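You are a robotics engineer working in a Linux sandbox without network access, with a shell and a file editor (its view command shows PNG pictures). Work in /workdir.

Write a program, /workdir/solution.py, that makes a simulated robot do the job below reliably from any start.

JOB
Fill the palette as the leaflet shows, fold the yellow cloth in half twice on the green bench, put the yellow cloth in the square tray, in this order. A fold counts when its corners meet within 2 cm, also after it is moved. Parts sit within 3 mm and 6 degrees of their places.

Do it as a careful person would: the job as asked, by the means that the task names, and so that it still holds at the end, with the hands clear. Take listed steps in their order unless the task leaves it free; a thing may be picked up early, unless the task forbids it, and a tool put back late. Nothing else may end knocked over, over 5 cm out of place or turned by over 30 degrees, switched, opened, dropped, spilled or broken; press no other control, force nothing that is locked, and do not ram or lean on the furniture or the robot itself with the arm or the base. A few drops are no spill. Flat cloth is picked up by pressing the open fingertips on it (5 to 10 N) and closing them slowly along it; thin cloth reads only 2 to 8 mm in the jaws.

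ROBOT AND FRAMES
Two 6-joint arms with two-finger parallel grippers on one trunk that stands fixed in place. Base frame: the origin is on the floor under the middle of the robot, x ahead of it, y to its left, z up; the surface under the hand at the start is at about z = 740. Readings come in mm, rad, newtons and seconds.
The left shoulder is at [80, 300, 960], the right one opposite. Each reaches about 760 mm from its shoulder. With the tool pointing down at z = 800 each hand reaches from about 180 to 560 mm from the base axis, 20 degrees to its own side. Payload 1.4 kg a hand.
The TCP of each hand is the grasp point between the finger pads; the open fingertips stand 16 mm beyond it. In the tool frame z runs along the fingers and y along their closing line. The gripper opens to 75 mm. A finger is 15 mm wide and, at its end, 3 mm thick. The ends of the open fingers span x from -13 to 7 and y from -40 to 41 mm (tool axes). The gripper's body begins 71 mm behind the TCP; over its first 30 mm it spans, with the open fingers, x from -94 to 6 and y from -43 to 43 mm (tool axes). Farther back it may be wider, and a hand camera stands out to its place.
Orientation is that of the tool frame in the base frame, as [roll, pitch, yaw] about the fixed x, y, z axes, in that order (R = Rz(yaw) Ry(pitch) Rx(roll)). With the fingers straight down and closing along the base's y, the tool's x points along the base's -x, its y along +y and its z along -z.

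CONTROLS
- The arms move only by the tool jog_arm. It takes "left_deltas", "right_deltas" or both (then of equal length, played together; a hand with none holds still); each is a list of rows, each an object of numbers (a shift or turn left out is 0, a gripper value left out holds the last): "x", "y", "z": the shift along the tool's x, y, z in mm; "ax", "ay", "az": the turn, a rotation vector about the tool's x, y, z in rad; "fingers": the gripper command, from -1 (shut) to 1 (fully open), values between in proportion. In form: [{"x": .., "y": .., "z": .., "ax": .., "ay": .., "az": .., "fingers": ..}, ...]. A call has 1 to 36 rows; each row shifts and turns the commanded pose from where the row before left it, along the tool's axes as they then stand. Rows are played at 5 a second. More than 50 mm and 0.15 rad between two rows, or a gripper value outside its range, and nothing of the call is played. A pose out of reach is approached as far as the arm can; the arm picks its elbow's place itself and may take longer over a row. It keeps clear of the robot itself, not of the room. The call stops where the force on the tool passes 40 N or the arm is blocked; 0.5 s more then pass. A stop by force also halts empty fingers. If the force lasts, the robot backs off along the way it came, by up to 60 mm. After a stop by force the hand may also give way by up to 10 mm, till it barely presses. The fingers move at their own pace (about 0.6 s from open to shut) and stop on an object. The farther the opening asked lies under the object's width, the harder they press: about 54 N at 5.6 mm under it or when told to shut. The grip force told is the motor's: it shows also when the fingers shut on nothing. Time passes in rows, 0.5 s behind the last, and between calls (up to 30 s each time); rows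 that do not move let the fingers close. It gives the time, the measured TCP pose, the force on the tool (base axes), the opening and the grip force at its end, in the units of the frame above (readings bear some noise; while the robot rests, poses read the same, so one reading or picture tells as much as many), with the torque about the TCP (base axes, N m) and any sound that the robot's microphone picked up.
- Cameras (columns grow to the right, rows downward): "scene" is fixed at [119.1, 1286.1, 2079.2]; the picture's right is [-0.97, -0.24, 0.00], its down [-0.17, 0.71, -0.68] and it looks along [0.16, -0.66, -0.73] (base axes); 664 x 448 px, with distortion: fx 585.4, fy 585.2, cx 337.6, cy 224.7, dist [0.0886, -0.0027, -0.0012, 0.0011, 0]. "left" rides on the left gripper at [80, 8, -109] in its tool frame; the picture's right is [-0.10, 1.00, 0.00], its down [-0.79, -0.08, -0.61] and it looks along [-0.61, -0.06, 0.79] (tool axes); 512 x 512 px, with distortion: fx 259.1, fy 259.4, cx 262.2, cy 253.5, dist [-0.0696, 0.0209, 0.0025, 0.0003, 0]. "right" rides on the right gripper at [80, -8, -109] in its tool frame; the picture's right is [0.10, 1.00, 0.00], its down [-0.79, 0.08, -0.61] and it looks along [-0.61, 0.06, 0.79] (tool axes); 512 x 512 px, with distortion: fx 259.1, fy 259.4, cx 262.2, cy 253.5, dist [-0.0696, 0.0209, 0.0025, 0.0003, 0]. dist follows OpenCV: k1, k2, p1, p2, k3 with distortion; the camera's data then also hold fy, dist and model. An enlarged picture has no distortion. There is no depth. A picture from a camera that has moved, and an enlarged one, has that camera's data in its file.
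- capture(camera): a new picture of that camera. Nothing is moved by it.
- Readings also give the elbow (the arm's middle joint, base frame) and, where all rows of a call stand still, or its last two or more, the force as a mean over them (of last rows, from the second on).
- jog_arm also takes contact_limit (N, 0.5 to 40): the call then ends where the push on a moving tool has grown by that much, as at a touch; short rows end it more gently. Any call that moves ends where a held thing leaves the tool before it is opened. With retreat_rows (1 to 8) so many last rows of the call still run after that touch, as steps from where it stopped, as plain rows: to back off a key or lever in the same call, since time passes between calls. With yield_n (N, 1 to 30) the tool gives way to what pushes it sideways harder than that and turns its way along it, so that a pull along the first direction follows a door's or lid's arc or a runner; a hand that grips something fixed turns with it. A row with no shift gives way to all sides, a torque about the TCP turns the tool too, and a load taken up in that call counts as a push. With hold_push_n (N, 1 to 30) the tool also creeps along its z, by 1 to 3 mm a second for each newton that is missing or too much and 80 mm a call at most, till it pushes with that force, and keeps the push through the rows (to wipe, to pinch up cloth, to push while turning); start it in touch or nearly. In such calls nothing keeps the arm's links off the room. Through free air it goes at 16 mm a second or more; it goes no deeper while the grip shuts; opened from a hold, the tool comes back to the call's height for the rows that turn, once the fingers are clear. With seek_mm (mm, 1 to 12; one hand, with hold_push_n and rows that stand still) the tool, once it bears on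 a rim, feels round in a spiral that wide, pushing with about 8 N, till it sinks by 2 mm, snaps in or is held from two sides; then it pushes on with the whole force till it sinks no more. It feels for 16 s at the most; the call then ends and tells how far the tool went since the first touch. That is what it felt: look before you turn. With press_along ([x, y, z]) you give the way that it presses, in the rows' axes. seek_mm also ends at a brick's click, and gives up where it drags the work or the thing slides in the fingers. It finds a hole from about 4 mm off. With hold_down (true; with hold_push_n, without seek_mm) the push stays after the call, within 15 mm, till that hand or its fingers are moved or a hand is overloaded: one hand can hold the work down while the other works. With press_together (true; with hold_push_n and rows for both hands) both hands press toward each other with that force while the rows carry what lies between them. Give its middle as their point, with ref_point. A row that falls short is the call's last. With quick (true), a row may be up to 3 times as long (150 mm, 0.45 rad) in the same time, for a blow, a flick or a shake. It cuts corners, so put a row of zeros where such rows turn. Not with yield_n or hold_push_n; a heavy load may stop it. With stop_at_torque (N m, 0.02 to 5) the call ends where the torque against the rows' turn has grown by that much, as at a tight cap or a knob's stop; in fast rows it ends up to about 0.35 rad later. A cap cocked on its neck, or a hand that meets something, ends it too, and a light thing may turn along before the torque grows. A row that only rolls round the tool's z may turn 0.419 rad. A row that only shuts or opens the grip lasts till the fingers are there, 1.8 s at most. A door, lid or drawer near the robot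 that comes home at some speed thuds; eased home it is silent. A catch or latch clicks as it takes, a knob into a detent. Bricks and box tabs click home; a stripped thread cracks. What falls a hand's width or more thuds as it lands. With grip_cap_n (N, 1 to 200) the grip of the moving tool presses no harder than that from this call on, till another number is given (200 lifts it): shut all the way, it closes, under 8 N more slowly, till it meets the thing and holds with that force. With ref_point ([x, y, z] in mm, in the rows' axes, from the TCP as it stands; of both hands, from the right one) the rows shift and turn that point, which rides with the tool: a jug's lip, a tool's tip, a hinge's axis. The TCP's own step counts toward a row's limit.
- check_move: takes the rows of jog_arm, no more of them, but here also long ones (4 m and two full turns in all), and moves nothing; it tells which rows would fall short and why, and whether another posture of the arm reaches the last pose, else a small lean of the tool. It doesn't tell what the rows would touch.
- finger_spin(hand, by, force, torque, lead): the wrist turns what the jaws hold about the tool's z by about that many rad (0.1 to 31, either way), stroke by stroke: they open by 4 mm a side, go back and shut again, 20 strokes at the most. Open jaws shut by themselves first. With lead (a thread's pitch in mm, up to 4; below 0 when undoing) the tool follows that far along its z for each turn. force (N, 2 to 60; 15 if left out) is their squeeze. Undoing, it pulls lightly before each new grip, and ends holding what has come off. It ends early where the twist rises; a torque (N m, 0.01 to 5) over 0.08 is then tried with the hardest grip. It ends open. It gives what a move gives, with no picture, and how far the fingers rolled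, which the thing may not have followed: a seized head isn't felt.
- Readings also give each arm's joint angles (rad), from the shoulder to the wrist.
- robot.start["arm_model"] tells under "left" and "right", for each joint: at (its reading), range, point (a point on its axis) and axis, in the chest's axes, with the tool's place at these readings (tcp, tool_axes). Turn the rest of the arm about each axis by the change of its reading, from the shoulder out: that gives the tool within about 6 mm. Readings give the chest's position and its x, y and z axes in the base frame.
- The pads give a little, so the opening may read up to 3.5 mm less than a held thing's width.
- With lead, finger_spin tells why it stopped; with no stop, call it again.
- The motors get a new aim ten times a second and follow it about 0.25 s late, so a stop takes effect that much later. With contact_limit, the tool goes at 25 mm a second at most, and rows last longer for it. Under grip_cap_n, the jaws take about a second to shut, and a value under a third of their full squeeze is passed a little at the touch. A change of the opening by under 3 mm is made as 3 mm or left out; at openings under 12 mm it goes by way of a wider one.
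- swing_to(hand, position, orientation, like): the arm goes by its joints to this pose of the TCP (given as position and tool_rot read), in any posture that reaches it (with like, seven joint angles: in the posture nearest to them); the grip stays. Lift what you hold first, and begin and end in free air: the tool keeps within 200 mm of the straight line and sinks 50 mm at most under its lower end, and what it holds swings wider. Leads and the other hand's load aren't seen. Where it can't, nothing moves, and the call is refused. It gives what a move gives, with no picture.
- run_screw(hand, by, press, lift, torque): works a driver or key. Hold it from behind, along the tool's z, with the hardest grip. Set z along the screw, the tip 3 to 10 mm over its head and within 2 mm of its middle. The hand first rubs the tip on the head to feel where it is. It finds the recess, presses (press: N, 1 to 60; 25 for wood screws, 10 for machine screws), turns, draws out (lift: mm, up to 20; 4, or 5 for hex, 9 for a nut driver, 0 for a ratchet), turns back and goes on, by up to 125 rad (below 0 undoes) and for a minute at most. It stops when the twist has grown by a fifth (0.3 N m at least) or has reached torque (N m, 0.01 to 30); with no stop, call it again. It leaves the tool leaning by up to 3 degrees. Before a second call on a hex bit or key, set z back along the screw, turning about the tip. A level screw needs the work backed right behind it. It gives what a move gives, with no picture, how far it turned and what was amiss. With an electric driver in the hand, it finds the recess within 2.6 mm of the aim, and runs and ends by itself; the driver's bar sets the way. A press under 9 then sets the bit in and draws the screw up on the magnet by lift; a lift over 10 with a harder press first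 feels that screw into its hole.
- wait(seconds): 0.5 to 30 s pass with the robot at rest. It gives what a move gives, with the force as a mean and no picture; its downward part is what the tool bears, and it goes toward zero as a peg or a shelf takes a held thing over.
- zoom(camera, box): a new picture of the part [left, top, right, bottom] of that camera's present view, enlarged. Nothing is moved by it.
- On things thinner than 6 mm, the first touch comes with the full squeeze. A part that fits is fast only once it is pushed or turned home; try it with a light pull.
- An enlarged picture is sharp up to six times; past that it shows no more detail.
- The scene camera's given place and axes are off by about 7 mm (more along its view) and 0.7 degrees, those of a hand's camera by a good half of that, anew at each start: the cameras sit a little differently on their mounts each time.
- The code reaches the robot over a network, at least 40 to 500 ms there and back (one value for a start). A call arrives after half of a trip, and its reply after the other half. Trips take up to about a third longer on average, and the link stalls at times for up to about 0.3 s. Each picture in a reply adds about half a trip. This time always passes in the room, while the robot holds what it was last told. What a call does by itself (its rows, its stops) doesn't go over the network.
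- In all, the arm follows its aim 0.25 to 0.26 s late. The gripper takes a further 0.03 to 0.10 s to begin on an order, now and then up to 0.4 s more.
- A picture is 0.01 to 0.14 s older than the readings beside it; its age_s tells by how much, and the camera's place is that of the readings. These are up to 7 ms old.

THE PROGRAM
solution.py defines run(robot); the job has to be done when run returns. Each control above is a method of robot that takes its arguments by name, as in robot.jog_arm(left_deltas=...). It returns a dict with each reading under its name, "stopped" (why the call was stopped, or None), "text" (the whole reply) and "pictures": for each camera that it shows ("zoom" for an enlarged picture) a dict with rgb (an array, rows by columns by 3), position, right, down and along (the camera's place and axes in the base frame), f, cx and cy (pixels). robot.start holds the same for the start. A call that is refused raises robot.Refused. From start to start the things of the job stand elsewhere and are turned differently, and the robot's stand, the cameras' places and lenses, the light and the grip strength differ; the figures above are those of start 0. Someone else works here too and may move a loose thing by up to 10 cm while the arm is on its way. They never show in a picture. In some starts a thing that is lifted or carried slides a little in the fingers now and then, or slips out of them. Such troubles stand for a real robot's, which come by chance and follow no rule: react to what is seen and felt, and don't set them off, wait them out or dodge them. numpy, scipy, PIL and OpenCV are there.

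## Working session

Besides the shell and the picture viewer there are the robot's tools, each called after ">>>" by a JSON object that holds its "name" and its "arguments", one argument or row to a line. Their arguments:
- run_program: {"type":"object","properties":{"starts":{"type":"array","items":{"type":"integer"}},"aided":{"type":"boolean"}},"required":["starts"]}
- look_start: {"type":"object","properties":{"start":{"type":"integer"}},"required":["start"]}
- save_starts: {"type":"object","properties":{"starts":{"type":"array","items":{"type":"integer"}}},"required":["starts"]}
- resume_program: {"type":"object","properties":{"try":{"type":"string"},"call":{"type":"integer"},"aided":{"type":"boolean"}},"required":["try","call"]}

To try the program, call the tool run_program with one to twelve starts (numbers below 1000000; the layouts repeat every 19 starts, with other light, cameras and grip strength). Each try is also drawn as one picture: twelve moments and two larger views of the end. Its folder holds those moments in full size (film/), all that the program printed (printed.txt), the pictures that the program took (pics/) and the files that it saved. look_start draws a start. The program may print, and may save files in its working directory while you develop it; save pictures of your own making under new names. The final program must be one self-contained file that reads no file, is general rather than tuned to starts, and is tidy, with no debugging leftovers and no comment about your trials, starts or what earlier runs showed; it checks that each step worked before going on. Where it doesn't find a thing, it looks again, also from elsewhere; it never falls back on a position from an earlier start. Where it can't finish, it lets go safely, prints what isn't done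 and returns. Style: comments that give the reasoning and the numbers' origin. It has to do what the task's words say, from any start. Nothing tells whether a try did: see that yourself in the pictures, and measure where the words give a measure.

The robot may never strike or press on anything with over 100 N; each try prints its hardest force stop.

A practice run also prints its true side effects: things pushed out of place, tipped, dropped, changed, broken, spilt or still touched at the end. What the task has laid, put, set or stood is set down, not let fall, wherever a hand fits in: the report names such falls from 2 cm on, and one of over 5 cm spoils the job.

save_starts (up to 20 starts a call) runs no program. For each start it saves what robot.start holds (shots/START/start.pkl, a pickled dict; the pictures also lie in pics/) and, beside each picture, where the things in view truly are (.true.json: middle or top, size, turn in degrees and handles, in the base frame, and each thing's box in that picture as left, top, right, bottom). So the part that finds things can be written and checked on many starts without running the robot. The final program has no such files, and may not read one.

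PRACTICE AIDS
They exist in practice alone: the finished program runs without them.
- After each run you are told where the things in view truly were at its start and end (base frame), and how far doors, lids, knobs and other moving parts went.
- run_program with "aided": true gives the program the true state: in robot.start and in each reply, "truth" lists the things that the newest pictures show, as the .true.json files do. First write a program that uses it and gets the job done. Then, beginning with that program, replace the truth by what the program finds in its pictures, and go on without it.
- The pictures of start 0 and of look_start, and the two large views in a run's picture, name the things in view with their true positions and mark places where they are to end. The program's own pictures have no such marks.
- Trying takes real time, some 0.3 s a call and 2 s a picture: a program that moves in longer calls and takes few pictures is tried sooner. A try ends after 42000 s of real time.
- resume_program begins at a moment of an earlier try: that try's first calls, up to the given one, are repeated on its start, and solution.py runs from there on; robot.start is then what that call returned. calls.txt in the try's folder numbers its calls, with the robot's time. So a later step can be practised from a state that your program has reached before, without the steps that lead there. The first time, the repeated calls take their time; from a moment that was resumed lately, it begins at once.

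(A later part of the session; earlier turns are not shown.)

```bash
cd /workdir; cat src/60_clothsee.py; cat src/50_tray.py; cat exp/e14.py; cat exp/dev.py exp/cl.py exp/t2.py mk.sh exp/off.py
```

```text
# ------------------------------------------------------------------ seeing the cloth

SIDE = 305.0           # of the square cloth, measured on pictures of it spread out
CLOTH_TOP = BENCH + 1.5


class Tip:
    """A point of the cloth's outline in one picture, as it would lie if it were flat on the bench."""

    def __init__(self, view, one, other):
        """`one` and `other` are the outline's points on its two sides, from the tip outward."""
        lines = []
        for side in (one[3:], other[3:]):
            middle = side.mean(0)
            along = np.linalg.svd(side - middle)[2][0]
            lines.append((middle, along * np.sign(along @ (side[-1] - side[0]))))
        (a, self.first), (b, self.second) = lines
        meet = a + self.first * np.linalg.lstsq(np.column_stack([self.first, -self.second]), b - a, rcond=None)[0][0]
        self.blunt = norm(meet - one[0])
        self.bent = max(np.std(np.cross(side - middle, along)[:, 2]) for side, (middle, along) in zip((one[3:], other[3:]), lines))
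        self.point = meet if self.blunt < 3 else one[0]
        self.inward = unit(self.first + self.second)
        self.angle = np.arccos(np.clip(self.first @ self.second, -1, 1))
        self.view, self.ray = view, unit(self.point - view.pose[:3, 3])
        # A real corner that lies flat is square, straight to 0.25 mm and sharp to 1.5 mm; the end of a fold is rounder.
        self.doubt = (abs(self.angle - np.pi / 2) / (35 * DEG) + max(0, self.bent - 0.25) / 0.5 + max(0, self.blunt - 1.5) / 1.5)


def tips_in(view, reach=22):
    """The pointed parts of the cloth's outline, each judged by `reach` mm on both sides."""
    yellow = cv2.morphologyEx(materials(view)[2].astype(np.uint8), cv2.MORPH_OPEN, np.ones((2, 2), np.uint8))
    clear = cv2.erode(view.clear_of_hand().astype(np.uint8), np.ones((5, 5), np.uint8), borderValue=0)
    tips = []
    for contour in cv2.findContours(yellow, cv2.RETR_EXTERNAL, cv2.CHAIN_APPROX_NONE)[0]:
        if cv2.contourArea(contour) < 1000:
            continue
        pixels = ndimage.gaussian_filter1d(contour[:, 0].astype(float), 1.0, axis=0, mode="wrap")
        points = view.on_plane(pixels, CLOTH_TOP)
        run = np.r_[0, np.cumsum(norm(np.diff(points, axis=0)))]
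        steps = np.arange(0, run[-1], 1.0)
        free = np.interp(steps, run, sample(clear, pixels)) > 0.99
        points = np.column_stack([np.interp(steps, run, column) for column in points.T])
        sense = np.sign(np.cross(points, np.roll(points, -1, axis=0))[:, 2].sum())
        turn = 0
        for span in (reach // 3, reach):
            back, ahead = points - np.roll(points, span, axis=0), np.roll(points, -span, axis=0) - points
            turn = turn + sense * np.arctan2(np.cross(back, ahead)[:, 2], (back * ahead).sum(1)) / 2
        peaks = (turn == ndimage.maximum_filter1d(turn, reach, mode="wrap")) & (turn > 45 * DEG)
        for index in np.flatnonzero(peaks & ndimage.minimum_filter1d(free, reach + 1, mode="wrap")):
            sides = [(index + way * np.arange(reach)) % len(points) for way in (-1, 1)]
            tips.append(Tip(view, *(points[side[free[side]]] for side in sides)))
    return tips


class Corner:
    """Where the rays to some tips meet, and how doubtful it is that a real corner lies flat there."""

    def __init__(self, tips):
        across = [np.eye(3) - np.outer(tip.ray, tip.ray) for tip in tips]
        lowest = 0.003 * np.outer(UP, UP)  # a lone ray ends on the bench
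        self.point = np.linalg.solve(sum(across) + lowest, sum(A @ tip.point for A, tip in zip(across, tips)) + lowest @ tips[0].point)
        self.miss = max(norm(A @ (self.point - tip.point)) for A, tip in zip(across, tips))
        self.height = self.point[2] - CLOTH_TOP
        self.inward = unit(sum(tip.inward for tip in tips))
        lone = len({tip.view.arm for tip in tips}) == 1
        self.doubt = np.median([tip.doubt for tip in tips]) + max(0, self.height - 6) / 15 + 0.7 * lone
        self.point[2] = BENCH


class Cloth:
    """The cloth as pictures from several places show it."""

    grid = Grid((100, -600), (800, 600), 2.0)

    def __init__(self, views):
        grid = self.grid
        yellow, other = np.zeros((2,) + grid.shape)
        for view in views:
            mask = ndimage.binary_fill_holes(materials(view)[2])
            yellow += view.from_above(mask, grid, CLOTH_TOP)
            other += view.from_above(view.clear_of_hand(4) & ~mask, grid, CLOTH_TOP)
        self.mask = ndimage.binary_fill_holes(largest_part(ndimage.binary_opening(yellow > other + 0.4, iterations=2)))
        self.points = grid.points(BENCH)[self.mask]
        self.area = len(self.points) * grid.cell ** 2
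        if self.area < 4000:
            raise Disturbed("the cloth is nowhere to be seen")
        self.middle = self.points.mean(0)
        self.whole = (yellow + other)[ndimage.binary_dilation(self.mask, iterations=2)].min() > 0.3
        to_cloth = depth_inside(~self.mask, grid.cell)
        tips = sorted((tip for view in views for tip in tips_in(view) if grid.sample(to_cloth, tip.point[None])[0] < 25), key=lambda tip: tip.doubt)
        self.corners = []
        while tips:
            same = [tips.pop(0)]
            for tip in sorted(tips, key=lambda tip: norm(tip.point - same[0].point)):
                joined = Corner(same + [tip])
                if all(tip.view is not each.view for each in same) and tip.inward @ same[0].inward > 0.6 and joined.miss < 5 and -12 < joined.height < 50:
                    same.append(tip)
                    tips.remove(tip)
            if all(norm(Corner(same).point - corner.point) > 12 for corner in self.corners):
                self.corners.append(Corner(same))

    def frame(self):
        """The corners of the smallest rectangle round the cloth: near right, far right, far left, near left."""
        box = np.array([at_height(xy, BENCH) for xy in cv2.boxPoints(cv2.minAreaRect(self.points[:, :2].astype(np.float32)))])
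        return np.array(sorted(box, key=lambda corner: heading(corner - box.mean(0))))

    def corner_near(self, point, within):
        return min((corner for corner in self.corners if norm(corner.point - point) < within), key=lambda corner: corner.doubt, default=None)


def see_cloth(rig, middle):
    """Both hands look down on the cloth, on its near part and on its far part."""
    draw_back(rig)
    for _ in range(3):
        views = []
        for x in np.clip(middle[0] + np.array([-105, 10]), [255, 300], [400, 470]):
            places = {arm: np.array([x, np.clip(middle[1], -130, 130) + arm.side * 150, 1000]) for arm in rig.arms}
            rig.move_both({arm: [leaning(arm, place, 0.0)] for arm, place in places.items()}, opening=JAW)
            views += [rig.look(arm, middle, 470) for arm in rig.arms]
        cloth = Cloth(views)
        if cloth.whole and norm(cloth.middle - middle) < 110:
            break
        middle = cloth.middle
    return cloth


def sight_corner(rig, arm, point, inward, within):
    """A corner's place as a hand's own camera sees it from close by, or None."""
    tips = [tip for tip in tips_in(rig.look(arm, point, 140), 18) if norm(tip.point - point) < within and tip.inward @ inward > 0.7]
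    tip = min(tips, key=lambda tip: tip.doubt + norm(tip.point - point) / 8, default=None)
    return tip and at_height(tip.point, BENCH)


def ends_of_cloth(view, middle, way, band):
    """How far the cloth reaches from a point against and along a level direction, judged within a band across it."""
    yellow = materials(view)[2]
    labels, _ = ndimage.label(yellow)
    yellow &= (np.bincount(labels.ravel()) > 2000)[labels]
    clear = view.clear_of_hand(3)
    out, aside = np.arange(45, 215, 0.5), np.arange(*band, 2.0)
    lengths = []
    for sign in (-1, 1):
        points = at_height(middle, CLOTH_TOP) + aside[:, None, None] * np.cross(UP, way) + sign * out[:, None] * way
        pixels = view.project(points)
        last = ((sample(yellow, pixels) > 0.5) * np.arange(len(out))).max(1)
        beyond = pixels[np.arange(len(aside)), np.minimum(last + 8, len(out) - 1)]
        seen = (last > 0) & view.inside(beyond) & (sample(clear, beyond) > 0.9)
        if seen.mean() < 0.4:
            return None
        # Where the edge waves it stands higher and seems farther out, so the line keeps to the inner side.
        terms, ends, weights = np.column_stack([np.ones(seen.sum()), aside[seen]]), out[last[seen]], np.ones(seen.sum())
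        for _ in range(30):
            line = np.linalg.lstsq(terms * weights[:, None], ends * weights, rcond=None)[0]
            miss = ends - terms @ line
            weights = np.sqrt(np.where(miss > 0, 0.35, 0.65) / np.maximum(abs(miss), 0.5))
        lengths.append(line[0])
    return lengths


# ------------------------------------------------------------------ the tray

TRAY_HALF, TRAY_WALL = 110.0, 6.0
TRAY_FLOOR, TRAY_TOP = BENCH + 5, BENCH + 30


def find_tray(views):
    """The tray's pose at the height of its floor, turned by less than 45 degrees."""
    def shape(x, y):
        out = np.maximum(abs(x), abs(y)) - TRAY_HALF
        band, around = (out > -18) & (out < 0), (out >= 0) & (out < 18)
        return band / band.sum() - around / around.sum()

    # Upright walls stand where the pictures show wood both at their foot and at their top.
    grid = Bench.grid
    wood, other = np.zeros((2,) + grid.shape)
    for view in views:
        green, wooden, _ = materials(view)
        wood += view.from_above(wooden, grid, TRAY_TOP)
        other += np.maximum(view.from_above(green, grid, BENCH), view.from_above(green, grid, TRAY_TOP))
    score, T = match_shape(np.clip(wood, 0, 1) * np.clip(1 - other, 0, 1), grid, shape, 185, np.arange(-45, 45, 1.5) * DEG)
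    if score < 0.55:
        raise Disturbed("the tray is nowhere to be seen")
    return shifted(T, UP * TRAY_FLOOR)


def tray_corners(tray):
    return apply(tray, np.column_stack([CORNERS * TRAY_HALF, np.zeros(4)]))


def slide_tray(rig, bench, tray, by):
    """Takes the tray by its right wall, and slides it along the bench."""
    arm = rig.right
    wall = at_height(apply(tray, [0, TRAY_WALL / 2 - TRAY_HALF, 0]), TRAY_TOP - 14)
    T = stance(bench, arm, wall, heading(tray[:3, 1]))
    if T is None:
        raise Disturbed("the hand can't get at the tray")
    rig.move(arm, above(arm), above(arm, BENCH + 90, T), shifted(T, UP * 30), opening=32)
    rig.settle({arm: shifted(T, UP * 30)}, 2, 2)
    rig.move(arm, T, step=10)
    rig.fingers([arm], 0)
    held = 2 < arm.width < 10
    if held:
        rig.move(arm, shifted(T, by), step=15)
    rig.fingers([arm], 32)
    rig.move(arm, shifted(arm.pose, UP * 30), above(arm), step=25)
    if not held:
        raise Disturbed("the jaws didn't close on the tray")
ORDER=[0,2,3,7,9,10,13,14,16,17,19,21]; N=ORDER.index(START) if START in ORDER else 0
def DEV_ENDS(arm,T,way):
    C=own()-tips_of(T); a=C@way; s=C@np.cross(UP,way); o=[]
    for sg in (-1,1):
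        I=np.argsort(-sg*a)[:2]
        if abs(s[I[0]]-s[I[1]])>150: o.append(sg*np.polyval(np.polyfit(s[I],a[I],1),0))
        else: o+=list(sg*a[I])
    return np.array(o)
def DEV_MIDDLE(layers): return float(RNG.choice([40,52])),float(RNG.choice([6,9]))
INSET=[20,35][N%2]
def DEV_INSET(): return INSET
def DEV_SPEED(trial): return [22,40][(trial+N//2)%2]
def DEV_GOOD(k):
    C=own(); D=sorted(norm(C[i]-C[j]) for i in range(4) for j in range(i))
    return D[1]<15 if k==1 else D[-1]<18
def DEV_BIAS(): return [0,-20][(N//2)%2]
def DEV_PITCH(): return [0,0.5][(N//3)%2]
def DEV_EDGE(attempt): return [(12,50,0.12,2.8),(36,46,0,5.5)][(N+attempt//2)%2]
def DEV_HIGH(): return [70,110][(N//2)%2]
def DEV_SIDE_LOOK(rig,p):
    L=rig.left; T=camera_on(L,hand_down(-1.2,0.45),p,330,(0,0))
    if L.slack(T)>0.05: rig.move(L,T); rig.look(L,p,300); rig.move(L,parked(L))
def flat(F):
    c=F.cloth; f=c.frame(); S=norm(f-np.roll(f,1,0)); C=own(); E=norm(C-np.roll(C,1,0))
    return S.min()>285 and S.max()<335 and c.area>0.85*SIDE**2 and np.sort(E)[1]>270 and abs(wrap(heading(f[1]-f[0])))<0.35
def main(rig,pal):
    LIMIT[:]=[480,4,3000]; F=Folder(rig,pal); L,R=rig.arms
    if START>=19:
        t=time.time(); [rig.wait(30) for _ in range(10)]; LIMIT[0]+=300; note('waited',time.time()-t); LIMIT[2]+=400
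    TAG[0]='room'; F.make_room()
    mid=F.bench.grid.points(BENCH)[F.bench.cloth].mean(0)
    for k in range(4):
        TAG[0]=f'spread{k}'; see(F,mid); mid=F.place; c={}
        if flat(F): break
        if k==3: print('not flat'); return
        try:
            g=None
            if k==0:
                l,r=[F.cloth.corner_near(at_height(p,BENCH),14) or TrueCorner(p,F.cloth.middle) for p in own()[[3,2]]]
                cost,g=F.grips_for(l,r,{(a,x):F.ways_to(a,x) for a,x in ((L,l),(R,r))}); c={L:l,R:r}; note('32 cost',cost)
                if cost>4: g=None
            if g is None: g,c=F.best_pair(F.cloth)
            note('PAIR',[x.point[:2] for x in c.values()],[round(yaw_of(T)/DEG) for T in g.values()])
            F.spread(g,c)
        except Disturbed as e: note('TROUBLE',e); F.tried+=[x.point for x in c.values()]; F.put_down()
    TAG[0]='fold1'; F.fold_once(F.cloth.frame())
    c=see(F,F.place-[70,0,0]); D=report('FOLD1'); print('rounds',k,'fold1',np.round(D[:2]))
    if D[1]>45: return
    TAG[0]='fold2'; F.fold_again(c.frame())
    c=see(F,tips_of(R.pose)+[0,60,0]); D=report('FOLD2'); print('fold2',np.round(D[-1]))
    if D[-1]>70: return
    TAG[0]='tray'; rig.move(L,above(L),parked(L)); F.put_in_tray(c.frame())
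    rig.move(R,above(R)); hover(rig,F.bench,R,F.tray[:3,3],330); rig.look(R,F.tray[:3,3],300); print('tray',np.round(report('TRAY')[-1]))


# ---- dev helpers
import pickle,time,os,traceback
np.set_printoptions(precision=1,suppress=True,linewidth=200)
LOG=[]; TAG=['']; TRUTH={}; LIMIT=[900,3,3000]; TROUBLES=[0]; T0=time.time()
class Spy:
    def __init__(s,robot): s.r=robot; s.start=robot.start; s.Refused=robot.Refused; s.time=robot.start.get('time',0); s.note(robot.start); s.last=robot.start
    def note(s,r):
        for t in r.get('truth') or []:
            if 'centre' in t: TRUTH[t['name']]=t
        s.time=r.get('time',s.time); s.last=r
        if 'time' in r: s.reading=r
    def __getattr__(s,n):
        f=getattr(s.r,n)
        def g(**k):
            s.calls=s.__dict__.get('calls',0)+1
            if s.time-s.start.get('time',0)>LIMIT[0] or time.time()-T0>LIMIT[2]: raise KeyboardInterrupt('watchdog time')
            if TROUBLES[0]>LIMIT[1]: raise KeyboardInterrupt('watchdog troubles')
            r=f(**k); s.note(r)
            if 'time' in r and 'yellow cloth' in TRUTH: print(s.calls,TAG[0],r['time'],r['left_position'],r['right_position'],r['left_gripper_width'],r['right_gripper_width'],r['left_ft_force'][2],r['right_ft_force'][2],TRUTH['yellow cloth']['own_corners'],file=open('trace.txt','a'))
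            odd=[x for x in r if len(x)>22 and 'joint' not in x and 'times' not in x]
            if odd or r.get('stopped'): note('  call',s.calls,n,r.get('stopped'),[(x,r[x]) for x in odd])
            return r
        return g
_look=Rig.look
def look(self,arm,*a):
    v=_look(self,arm,*a)
    LOG.append(dict(cam=arm.name,tag=TAG[0],pic=dict(rgb=v.rgb,f=v.focal[0],fy=v.focal[1],cx=v.centre[0],cy=v.centre[1],dist=v.dist),read=v.read,width=v.width,errors=arm.errors.copy(),given=arm.given_mount,wb=arm.white_balance,
        truth={k:dict(t) for k,t in TRUTH.items()},time=self.robot.time,call=self.robot.__dict__.get('calls',0),poses={a.name:a.pose for a in self.arms},widths={a.name:a.width for a in self.arms}))
    v.index=len(LOG)-1
    return v
Rig.look=look
def save(**k): pickle.dump(LOG,open('log.pkl','wb')); pickle.dump(k,open('state.pkl','wb'))
def true_pose(name):
    t=TRUTH[name]; return pose(t['centre'],rot_z(t['yaw']*DEG))
START=int(os.path.basename(os.getcwd()).split('start')[-1].split('_')[0]) if 'start' in os.path.basename(os.getcwd()) else -1
def setup(robot,fresh=False):
    "rig with the calibration cached for this start"
    robot=Spy(robot); f=f'/workdir/cal/{START}.pkl'
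    if os.path.exists(f) and not fresh:
        c=pickle.load(open(f,'rb'))
        if 'left' not in robot.start.get('pictures',{}) or 'right' not in robot.start['pictures']:
            robot.start=dict(robot.wait(seconds=.5)); robot.start['pictures']={n:dict(p,rgb=np.zeros((512,512,3),'u1')) for n,p in c['pics'].items()}
        rig=Rig(robot)
        for a in rig.arms: a.given_mount=c[a.name]['given']; a.set_errors(c[a.name]['errors']); a.white_balance=c[a.name]['wb']
        return rig,c['pal']
    rig=Rig(robot); TAG[0]='cal'; pal=calibrate(rig)
    pics={n:{k:v for k,v in robot.start['pictures'][n].items() if k!='rgb'} for n in ('left','right')}
    c={a.name:dict(given=a.given_mount,errors=a.errors,wb=a.white_balance) for a in rig.arms}|dict(pal=pal,pics=pics)
    pickle.dump(c,open('cal.pkl','wb'))
    try: pickle.dump(c,open(f,'wb'))
    except Exception as e: print('cannot cache',e)
    return rig,pal
def scene(rig,box=None,tag=None):
    p=(rig.robot.capture(camera='scene')['pictures']['scene'] if box is None else rig.robot.zoom(camera='scene',box=box)['pictures']['zoom'])
    LOG.append(dict(cam='scene',tag=tag or TAG[0],pic=p,truth={k:dict(t) for k,t in TRUTH.items()},time=rig.robot.time,call=rig.robot.calls))
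def scene_at(rig,p,size=500,tag=None):
    c=rig.robot.start['pictures'].get('scene') or pickle.load(open(f'/workdir/shots/{START}/start.pkl','rb'))['pictures']['scene']
    q=apply(inverse(camera_pose(c)),p); u=q[:2]/q[2]*c['f']+[c['cx'],c['cy']]; h=size/2/q[2]*c['f']
    u=np.clip(u,h,[664-h,448-h]); scene(rig,[int(u[0]-h),int(u[1]-h),int(u[0]+h),int(u[1]+h)],tag)
def own(): return np.array(TRUTH['yellow cloth']['own_corners'])
def run(robot):
    t0=time.time(); rig=None
    try:
        rig,pal=setup(robot); main(rig,pal)
    except (Exception,KeyboardInterrupt) as e:
        tb=traceback.extract_tb(e.__traceback__); print('EXC',repr(e)[:150],[(f.name,f.lineno) for f in tb][1:])
    finally:
        save(**STATE); print('real',round(time.time()-t0),rig and rig.robot.time)
STATE={}
def note(*a):
    TROUBLES[0]+=str(a[0]).startswith('TROUBLE'); print(*a,file=open('notes.txt','a'))
def pan_errs(pans):
    o=[]
    for p in pans:
        tn=min([k for k in TRUTH if 'paint' in k],key=lambda k:norm(p.middle-TRUTH[k]['centre'])); u=TRUTH[tn]
        o.append(f"{p.hue}/{tn.split()[0]} {p.middle-u['centre']} {np.arccos(p.pose[2,2])/DEG:.0f}/{u['tilt']} {p.shade:.2f}")
    return o
def report(tag):
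    C=own(); t=TRUTH['yellow cloth']; D=sorted(norm(C[i]-C[j]) for i in range(4) for j in range(i))
    note(tag,C.astype(int).tolist(),'d',np.round(D).astype(int),t['lies_open'],t['top_z'])
    return D
def DEV_PANS(points):
    return np.any([norm(points[...,:2]-t['centre'][:2])<18 for k,t in TRUTH.items() if 'paint' in k],axis=0)
def see(F,mid):
    F.cloth=c=see_cloth(F.rig,mid); f=c.frame(); report('SEEN')
    note('  area %.2f'%(c.area/SIDE**2),c.whole,norm(f-np.roll(f,1,0)),'call',F.rig.robot.calls,'log',len(LOG),'t',F.rig.robot.time)
    for k in c.corners: note('    ',k.point[:2],'h %.0f doubt %.1f true %.0f'%(k.height,k.doubt,norm(own()[:,:2]-k.point[:2]).min()))
    return c
import json
RNG=np.random.default_rng(START+1000*int(os.path.basename(os.getcwd())[:3]) if START>=0 else 0)
def DEV_PINCH(layers,corner):
    o,w=[[(-6,42),(8,32),(8,44)],[(-10,46),(8,40)],None,[(-12,62),(8,50)]][layers-1][RNG.integers(3 if layers==1 else 2)]
    return o,w,float(RNG.choice([5,9]))
def DEV_TRIAL(arm,corner,point,inward,**k):
    C=own(); s=np.sign(arm.pose[:3,1]@inward) or 1; H=apply(inverse(arm.pose),C)*[1,s,1]; H=H[np.argsort(norm(H))][:k['layers']]
    k=dict(k,tag=TAG[0],arm=arm.name[0],x=point[0],y=point[1],doubt=corner.doubt,w1=arm.width,log=len(LOG)-1)
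    k={a:(round(float(b),1) if not isinstance(b,str) else b) for a,b in k.items()}; k['held']=H.round().astype(int).tolist()
    print(json.dumps(k),file=open('trials.txt','a')); note('  pinch',k['arm'],k['outer'],k['open'],k['force'],'w',k['w0'],k['w1'],k['held'])
class TrueCorner:
    def __init__(s,p,mid): s.point=at_height(p,BENCH); s.inward=unit(at_height(mid-p,0)); s.height=0; s.doubt=0
def true_flat():
    C=own(); S=norm(C-np.roll(C,1,0)); m=C.mean(0)
    if S.min()<275 or TRUTH['yellow cloth']['lies_open']<0.92 or C[:,2].max()>756: return None
    C=sorted(C,key=lambda c:heading(c-m))
    return [TrueCorner(c,m) for c in C] if abs(heading(C[1]-C[0]))<0.3 else None
exec(open('/workdir/exp/off.py').read())
import re
note=lambda *a:None
class FR: pass
for s in (0,2,3,9,13,16,17,14,19):
    L,S=load(f'021_start{s}'); txt=open(f'/workdir/runs/021_start{s}/notes.txt').read()
    ns=list(map(int,re.findall(r' log (\d+) t',txt))); cal=pickle.load(open(f'/workdir/cal/{s}.pkl','rb'))
    A={l['cam']:mkarm(l) for l in L[:2]}; rig=FR(); rig.left,rig.right=A['left'],A['right']; rig.arms=(rig.left,rig.right)
    F=Folder(rig,cal['pal']); F.bench=Bench([mkview(l,A[l['cam']]) for l in L[ns[0]-10:ns[0]-4]],cal['pal']); F.tray=find_tray(F.bench.views); F.place=np.array([422,0,740.])
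    for n in ns:
        t=time.time(); c=Cloth([mkview(l,A[l['cam']]) for l in L[n-4:n]]); oc=np.array(L[n-1]['truth']['yellow cloth']['own_corners'])
        near=F.near_pair(c); g,k=near or F.best_pair(c)
        print(s,n,'NEAR' if near else '',[(int(norm(oc-x.point).argmin()),int(norm(oc-x.point).min()),round(x.doubt,1)) for x in k.values()],[round(yaw_of(T)/DEG) for T in g.values()],round(time.time()-t,1))
for HANG[:] in ([0.8,0.45],[1.25,0.65]):
  for y in (-80,0,30):
    F.place[1]=y
    for st in [(310,60,HIGH),(310,160,HIGH),(245,125,HIGH),(245,70,HIGH),(420,110,930),(550,125,762),(550,65,762),(465,125,840,1.5),(425,125,848,1.8),(375,125,825,2.1),(335,124,785,2.3)]:
        try: P=F.held_at(*st); print([(round(yaw_of(T),1),round(np.arccos(-T[2,2]),2)) for T in P.values()][0],end='')
        except Disturbed: print(' FAIL',st,end='')
    print()
#!/bin/sh
# dev build: sources + dev helpers + experiment
cd /workdir; cat src/[1-8]*.py exp/dev.py exp/cl.py "$@" > solution.py; python3 exp/names.py solution.py
"offline helpers"
import sys,glob,os
sys.path.insert(0,'/workdir/exp'); from sheet import sheet
for f in sorted(glob.glob('/workdir/src/[1-8]*.py')): exec(compile(open(f).read(),f,'exec'))
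import pickle,time
np.set_printoptions(precision=1,suppress=True,linewidth=200)
def load(run):
    run=run if os.path.exists(run) else '/workdir/runs/'+run
    L=pickle.load(open(f'{run}/log.pkl','rb')); S=pickle.load(open(f'{run}/state.pkl','rb')); return L,S
_st=pickle.load(open('/workdir/shots/0/start.pkl','rb'))
def mkarm(l):
    a=Arm(l['cam'],_st); a.given_mount=l['given']; e=np.r_[l['errors'],np.zeros(len(USUAL_ERRORS)-len(l['errors']))]; a.set_errors(e); a.white_balance=l['wb']; return a
def mkview(l,a=None):
    a=a or mkarm(l); a.read=l['read']; a.width=l['width']; return View(l['pic'],a)
def bgr(v): return np.ascontiguousarray(v.colour.clip(0,255).astype('u1')[:,:,::-1])
def truth_pose(t): return pose(t['centre'],rot_z(t['yaw']*DEG))
```

```bash
cd /workdir; cat src/20_view.py src/35_bench.py
```

```text
# ------------------------------------------------------------------ pictures

# A finger as two convex parts (tool axes, y from its pad outward), and the outline of the hand's
# body as its camera sees it; both measured on pictures of one hand taken by the other.
FINGER = [np.array([[6, 0, 16], [6, 2.5, 16], [-4, 0, 16], [-4, 2.5, 16], [8, 0, -10], [8, 6.5, -10],
                    [-25, 0, -10], [-25, 6.5, -10]], float),
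          np.array([[8, 0, -10], [8, 6.5, -10], [-25, 0, -10], [-25, 6.5, -10], [10, 0, -68], [10, 30, -68],
                    [-85, 0, -68], [-85, 30, -68]], float)]
BODY_OUTLINE = np.array([[x, y, z] for x in (6, -85) for y in (-58, 58) for z in (-72, -115)], float)


class View:
    """A picture of a hand's camera with its lens and its true pose."""

    def __init__(self, picture, arm):
        self.rgb = picture["rgb"]
        self.focal = np.array([picture["f"], picture.get("fy", picture["f"])], float)
        self.centre = np.array([picture["cx"], picture["cy"]], float)
        self.dist = np.array(picture.get("dist", np.zeros(5)), float)
        self.arm, self.read, self.width = arm, arm.read, arm.width
        self.colour = self.rgb * arm.white_balance

    @property
    def pose(self):
        return self.arm.true_of(self.read) @ self.arm.mount

    def pixels(self, local):
        """Pixels of points that are given in the camera's frame."""
        depth = np.maximum(local[..., 2], 1.0)
        x, y = local[..., 0] / depth, local[..., 1] / depth
        k1, k2, p1, p2, k3 = self.dist
        r = np.minimum(x * x + y * y, 4.0)
        gain = 1 + r * (k1 + r * (k2 + r * k3))
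        bent = [x * gain + 2 * p1 * x * y + p2 * (r + 2 * x * x), y * gain + p1 * (r + 2 * y * y) + 2 * p2 * x * y]
        return np.stack(bent, -1) * self.focal + self.centre

    def project(self, points):
        return self.pixels(apply(inverse(self.pose), points))

    def local_rays(self, pixels):
        K = np.array([[self.focal[0], 0, self.centre[0]], [0, self.focal[1], self.centre[1]], [0, 0, 1]])
        flat = cv2.undistortPointsIter(np.array(pixels, float).reshape(-1, 1, 2), K, self.dist, None, None,
                                       (cv2.TERM_CRITERIA_COUNT, 12, 0)).reshape(-1, 2)
        return np.column_stack([flat, np.ones(len(flat))]).reshape(np.shape(pixels)[:-1] + (3,))

    def on_plane(self, pixels, z):
        T = self.pose
        rays = self.local_rays(pixels) @ T[:3, :3].T
        return T[:3, 3] + rays * (z - T[2, 3]) / np.minimum(rays[..., 2:], -0.05)

    def inside(self, pixels, margin=2):
        return np.all((pixels > margin) & (pixels < np.array(self.rgb.shape[1::-1]) - 1 - margin), axis=-1)

    def silhouette(self, local, margin):
        """Mask of the convex hull of points in the camera's frame, grown by `margin` pixels."""
        mask = np.zeros(self.rgb.shape[:2], np.uint8)
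        hull = cv2.convexHull(np.clip(self.pixels(local), -5000, 5000).round().astype(np.int32))
        cv2.fillConvexPoly(mask, hull, 1)
        cv2.polylines(mask, [hull], True, 1, max(1, int(round(2 * margin))))
        return mask > 0

    def clear_of_hand(self, margin=1.5):
        """Mask of the pixels that the camera's own hand doesn't hide; the margin is in mm."""
        to_camera = inverse(self.arm.mount)
        parts = [BODY_OUTLINE] + [(part + [0, self.width / 2, 0]) * [1, side, 1] for part in FINGER for side in (-1, 1)]
        return ~np.any([self.silhouette(apply(to_camera, part), margin * self.focal[0] / 140) for part in parts], axis=0)

    def from_above(self, image, grid, z):
        """An image of this view as it lies on a level plane; 0 where the view doesn't reach."""
        pixels = self.project(grid.points(z)).astype(np.float32)
        return cv2.remap(image.astype(np.float32), pixels[..., 0], pixels[..., 1], cv2.INTER_LINEAR)


class Grid:
    """A map of the bench: columns run along the base's x, rows along its y."""

    def __init__(self, low, high, cell):
        self.low, self.cell = np.array(low[:2], float), cell
        self.shape = tuple(np.ceil((np.array(high[:2]) - self.low) / cell).astype(int)[::-1] + 1)

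    def points(self, z):
        rows, columns = np.indices(self.shape)
        return np.dstack([self.low[0] + columns * self.cell, self.low[1] + rows * self.cell, np.full(self.shape, z)])

    def place(self, cells):
        """Base x, y of (column, row)."""
        return self.low + np.asarray(cells, float) * self.cell

    def cells(self, points):
        return (np.asarray(points, float)[..., :2] - self.low) / self.cell

    def sample(self, image, points):
        return sample(image, self.cells(points))


def sample(image, pixels):
    return ndimage.map_coordinates(np.asarray(image, np.float32), [pixels[..., 1], pixels[..., 0]], order=1, mode="nearest")


def blur(image, sigma):
    return cv2.GaussianBlur(np.asarray(image, np.float32), (0, 0), sigma)


def rectangle_edges(middle, half, z, spacing):
    """Points along a level rectangle's sides, clear of its corners, and their outward normals."""
    points, normals = [], []
    for axis in (0, 1):
        for sign in (-1, 1):
            span = half[1 - axis] - 2
            for along in np.linspace(-span, span, max(2, int(2 * span / spacing))):
                normal = np.eye(3)[axis] * sign
                points.append(at_height(middle, z) + normal * half[axis] + np.eye(3)[1 - axis] * along)
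                normals.append(normal)
    return np.array(points), np.array(normals)


def find_edges(image, pixels, directions, reach):
    """The steepest rise along each direction within `reach` pixels: its offset and its height."""
    span = np.arange(-reach - 1, reach + 1.01, 0.5)
    values = sample(image, pixels[:, None] + directions[:, None] * span[:, None])
    rise, middle = values[:, 4:] - values[:, :-4], span[2:-2]
    peak, each = np.clip(rise.argmax(1), 1, rise.shape[1] - 2), np.arange(len(pixels))
    before, top, after = rise[each, peak - 1], rise[each, peak], rise[each, peak + 1]
    fraction = np.clip(0.5 * (before - after) / np.minimum(before - 2 * top + after, -1e-6), -1, 1)
    return middle[peak] + 0.5 * fraction, top


def fit_edges(view, image, T, points, normals, reaches, least_rise, usable=None, prior=None):
    """Refines a thing's pose T in the camera's frame, till its edges lie where the image rises along their normals.

    `prior` holds the tolerated shifts and turns of the first guess, in the thing's axes. Gives
    the pose and, for each point, whether an edge was found there.
    """
    tangents = np.cross(normals, UP)
    guess = T
    for reach in reaches:
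        pixels = view.pixels(apply(T, points))
        across = unit(view.pixels(apply(T, points + tangents)) - pixels)[:, ::-1] * [1, -1]
        across *= np.sign(((view.pixels(apply(T, points + normals)) - pixels) * across).sum(1))[:, None]
        offset, rise = find_edges(image, pixels, across, reach)
        seen = (rise > least_rise) & view.inside(pixels)
        if usable is not None:
            seen &= sample(usable, pixels) > 0.99
        if seen.sum() < 8:
            return guess, np.zeros(len(points), bool)
        target = pixels + across * offset[:, None]

        def misses(change):
            moved = T @ pose(change[:3], rot(change[3:]))
            return ((view.pixels(apply(moved, points)) - target) * across).sum(1)

        for _ in range(4):
            miss = misses(np.zeros(6))
            slopes = np.column_stack([(misses(1e-4 * e) - miss) / 1e-4 for e in np.eye(6)])
            weights = seen / (1 + (miss / (reach / 5)) ** 2)
            gone = inverse(guess) @ T
            hold = np.full(6, 1e-6) if prior is None else 1 / np.square(prior)
            change = -np.linalg.solve(slopes.T @ (slopes * weights[:, None]) + np.diag(hold),
                                      slopes.T @ (weights * miss) + hold * np.r_[gone[:3, 3], rot_vector(gone[:3, :3])])
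            T = T @ pose(change[:3], rot(change[3:]))
    return T, seen & (np.abs(misses(np.zeros(6))) < 0.4 * reaches[-1])


# ------------------------------------------------------------------ the bench

# Under white light the bench has a hue of 85 to 110 degrees and a saturation near 0.18; board
# and tray have 30 to 35 and 0.4 to 0.55, the cloth 37 to 50 (60 in a glare) and 0.6 or more.
TIPS = np.array([1.0, 0.0, 16.0])  # the middle of the fingertips' ends, in tool axes


def hue_and_saturation(colour):
    hsv = cv2.cvtColor(np.asarray(colour, np.float32).reshape(-1, 1, 3), cv2.COLOR_RGB2HSV).reshape(np.shape(colour))
    return hsv[..., 0], hsv[..., 1]


def materials(view):
    """Masks of the bench's green, of wood and of the cloth's yellow."""
    hue, saturation = hue_and_saturation(blur(view.colour, 0.7))
    clear = view.clear_of_hand()
    green = (hue > 62) & (hue < 135) & (saturation > 0.085) & (saturation < 0.32)
    yellow = (hue < 64) & (saturation > np.interp(hue, [33, 38, 50], [1.0, 0.55, 0.38]))
    wood = (hue > 27) & (hue < 42) & (saturation > 0.25) & (saturation < 0.66) & ~yellow
    return green & clear, wood & clear, yellow & clear


def depth_inside(mask, cell):
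    """How far (mm) each cell of a mask lies from its edge."""
    return cv2.distanceTransform(mask.astype(np.uint8), cv2.DIST_L2, cv2.DIST_MASK_PRECISE) * cell


def largest_part(mask):
    labels, count = ndimage.label(mask)
    return labels == np.bincount(labels.ravel(), minlength=2)[1:].argmax() + 1


def on_tips(point, R):
    """The TCP pose that puts the fingertips at a point."""
    return pose(point - R @ TIPS, R)


def tips_of(T):
    return apply(T, TIPS)


class Bench:
    """Maps of the bench, from pictures that both hands take from high above it."""

    grid = Grid((100, -600), (860, 760), 3.0)

    def __init__(self, views, palette):
        self.views, grid = views, self.grid
        votes = np.zeros((5,) + grid.shape)
        for view in views:
            green, wood, yellow = materials(view)
            # At half a pan's height, a cell is free air if bench or board shows behind it.
            for index, (mask, height) in enumerate([(green, 0), (wood, 9), (yellow, 5), (green | wood, 14), (view.clear_of_hand(), 14)]):
                votes[index] += view.from_above(mask, grid, BENCH + height)
        green, self.wood, yellow, free = votes[:4] > 0.5 * np.maximum(votes[4], 1)
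        self.bare = ndimage.binary_opening(votes[0] > 0.5, iterations=2)
        self.cloth = largest_part(ndimage.binary_opening(yellow, iterations=2))
        self.to_cloth = depth_inside(~self.cloth, grid.cell)
        points = grid.points(PALETTE_TOP)
        local = apply(inverse(palette), points)
        self.palette = within(local[..., 0], local[..., 1], np.add(PALETTE_HALF, 4))
        x = points[..., 0]
        self.near = np.percentile(np.where(green, x, np.inf).min(1)[green.any(1)], 30)
        # All else that stands there is either large, as the leaflet and the shelves are, or may be a pan.
        standing = ~free & ~self.palette & (self.to_cloth > 6)
        solid = depth_inside(depth_inside(~standing, grid.cell) < 7, grid.cell) > 40
        self.large = depth_inside(~solid, grid.cell) < 36
        self.small = standing & ~self.large & (x > self.near)
        self.far = ndimage.minimum_filter1d(np.where(self.large & (x > 450), x, x.max()).min(1), 11)

    def has_room(self, points):
        """Whether points are clear of what stands at the back; the leaflet leans back by 0.73 mm a mm."""
        far = np.interp(points[:, 1], self.grid.low[1] + np.arange(len(self.far)) * self.grid.cell, self.far)
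        return np.all(points[:, 0] < far + 0.6 * (points[:, 2] - BENCH))

    def allows(self, arm, T, floor=BENCH + 30, margin=0.05):
        """Whether the arm reaches T, with the hand's body above `floor` and all of the hand in free room."""
        points = apply(T, HAND)
        return (points[HAND[:, 2] < 0, 2].min() > floor and hand_is_clear(arm, T, BENCH - 25, margin)
                and self.has_room(points[HAND[:, 2] < 0]))


def survey(rig, palette):
    """Looks over the whole bench with both hands, near to far, and parks them."""
    views = []
    rig.move_both({arm: [above(arm)] for arm in rig.arms}, opening=JAW)
    for x, z, lean in ((250, 1020, 0.0), (380, 1000, 0.15), (460, 1020, 0.42)):
        rig.move_both({arm: [pose([x, y, z], hand_down(0, lean))] for arm, y in zip(rig.arms, (330, -180))})
        views += [rig.look(arm) for arm in rig.arms]
    rig.move(rig.right, parked(rig.right))
    return Bench(views, palette)


def above(arm, height=BENCH + 130, T=None):
    """A pose, or the present one, raised till the fingertips are at a height; far out it also draws back."""
    low = arm.goal if T is None else T
    T = shifted(low, UP * max(0, height - tips_of(low)[2]))
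    while arm.slack(T) < 0.02 and norm(T[:2, 3] - arm.base[:2]) > 300:
        T = shifted(T, -5 * level(heading(T[:3, 3] - arm.base)))
    return T if arm.slack(T) >= 0 else arm.within_reach(low)


def draw_back(rig):
    """Raises both hands, and takes those that are near the middle out toward their own sides."""
    rig.move_both({arm: [above(arm, BENCH + 100)] for arm in rig.arms})
    rig.move_both({arm: [above(arm, BENCH + 130, shifted(arm.goal, [0, arm.side * max(0, 200 - arm.side * arm.goal[1, 3]), 0]))] for arm in rig.arms})


def hover(rig, bench, arm, point, distance, turn=0.0):
    """Brings a hand's camera to look at a point from as steeply above as it gets; tells whether it could."""
    outward = heading(point - arm.base)
    for lean in np.arange(0, 0.9, 0.08):
        for yaw in (turn, turn + 0.9, turn - 0.9, 1.7, -1.7):
            T = camera_on(arm, hand_down(outward + yaw, lean, outward), point, distance, (0, -0.55))
            if tips_of(T)[2] > BENCH + 70 and bench.allows(arm, T, BENCH + 90, 0.08):
                rig.move(arm, above(arm, min(tips_of(T)[2], BENCH + 100)), T)
                return True
    return False


def leaning(arm, tips, yaw, margin=0.08):
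    """The fingertips at a point, the hand turned to `yaw` and leant outward no more than the reach needs."""
    for lean in np.arange(0, 1.5, 0.05):
        T = on_tips(tips, hand_down(yaw, lean, heading(tips - arm.base)))
        if arm.slack(T) > margin:
            return T
    raise Disturbed("a point is out of reach")


def yaw_of(T):
    return heading(np.cross(T[:3, 1], UP))


def stances(bench, arm, tips, across):
    """The poses with the fingertips on a point and the jaws closing along a heading, each with its cost."""
    for yaw in (across - np.pi / 2, across + np.pi / 2):
        for lean in np.arange(-0.49, 0.71, 0.07):
            T = on_tips(tips, hand_down(yaw, lean))
            if bench.allows(arm, T, BENCH + 25, 0.07) and arm.slack(shifted(T, UP * 35)) > 0.02:
                yield abs(lean) + 0.2 * abs(arm.joints(T)[5]), T


def stance(bench, arm, tips, across):
    return min(stances(bench, arm, tips, across), key=lambda each: each[0], default=(0, None))[1]


def pinch(rig, grips, opening, force):
    """Presses the open fingertips on cloth ({arm: pose}) from close above, and shuts them slowly along it."""
    over = {arm: shifted(T, UP * 10) for arm, T in grips.items()}
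    rig.move_both({arm: [T] for arm, T in over.items()}, step=20, opening=opening)
    rig.settle(over, 1.5, 3)
    rig.play({arm: [shifted(T, -UP * 2)] for arm, T in grips.items()}, step=6)
    # The soft joints take two seconds to build up the push. The jaws shut by 4 mm a row, since they mangle steps under 3 mm.
    rows = [{"fingers": finger_command(w)} for w in [opening] * 9 + [*np.linspace(opening, 0, int(opening / 4) + 1), 0]]
    down = unit(sum(T[:3, :3].T @ -UP for T in grips.values()))
    rig.send({arm: rows for arm in grips}, hold_push_n=force, press_along=[float(v) for v in down])
    for arm in grips:
        arm.opening, arm.aim = 0, arm.read


def draw_cloth_aside(rig, bench, height):
    """Takes the cloth where it is widest, and draws it to a bare place away from the pans."""
    grid, points = bench.grid, bench.grid.points(BENCH)
    middle = points[np.unravel_index(depth_inside(bench.cloth, grid.cell).argmax(), grid.shape)]
    taken = depth_inside(bench.bare | (bench.to_cloth < 12), grid.cell) < 12
    # A hidden pan most likely lies under the cloth's side that is toward the palette.
    cost = 2.0 * taken + (bench.to_cloth < 35) * np.clip(0.3 + (points[..., 1] - middle[1]) / 100, 0, 1.5)
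    moves = []
    for by in (length * level(angle) for length in (70, 100, 130) for angle in np.arange(0, 2 * np.pi, 0.25)):
        for arm in rig.arms:
            if norm((middle + by - arm.base)[:2]) < 540 and 270 < (middle + by)[0] < 510:
                moves.append((grid.sample(cost, points[bench.cloth] + by).mean() + norm(middle - arm.base) / 5000, arm, by))
    _, arm, by = min(moves, key=lambda move: move[0], default=(0, None, None))
    T = arm and stance(bench, arm, middle, heading(cv2.PCACompute(points[bench.cloth], None)[1][0]) + np.pi / 2)
    if T is None:
        raise Disturbed("the hand can't get at the cloth")
    note('aside', arm.name, middle, by)
    rig.move(rig.other(arm), above(rig.other(arm)), parked(rig.other(arm)))
    rig.move(arm, above(arm), above(arm, BENCH + 90, T), opening=55)
    pinch(rig, {arm: T}, 55, 5.0)
    rig.play({arm: [leaning(arm, middle + share * by + UP * z, yaw_of(T)) for share, z in ((0, height), (1, height), (1, 12))]}, step=25)
    rig.fingers([arm], 55)
    rig.move(arm, above(arm), parked(arm))
```

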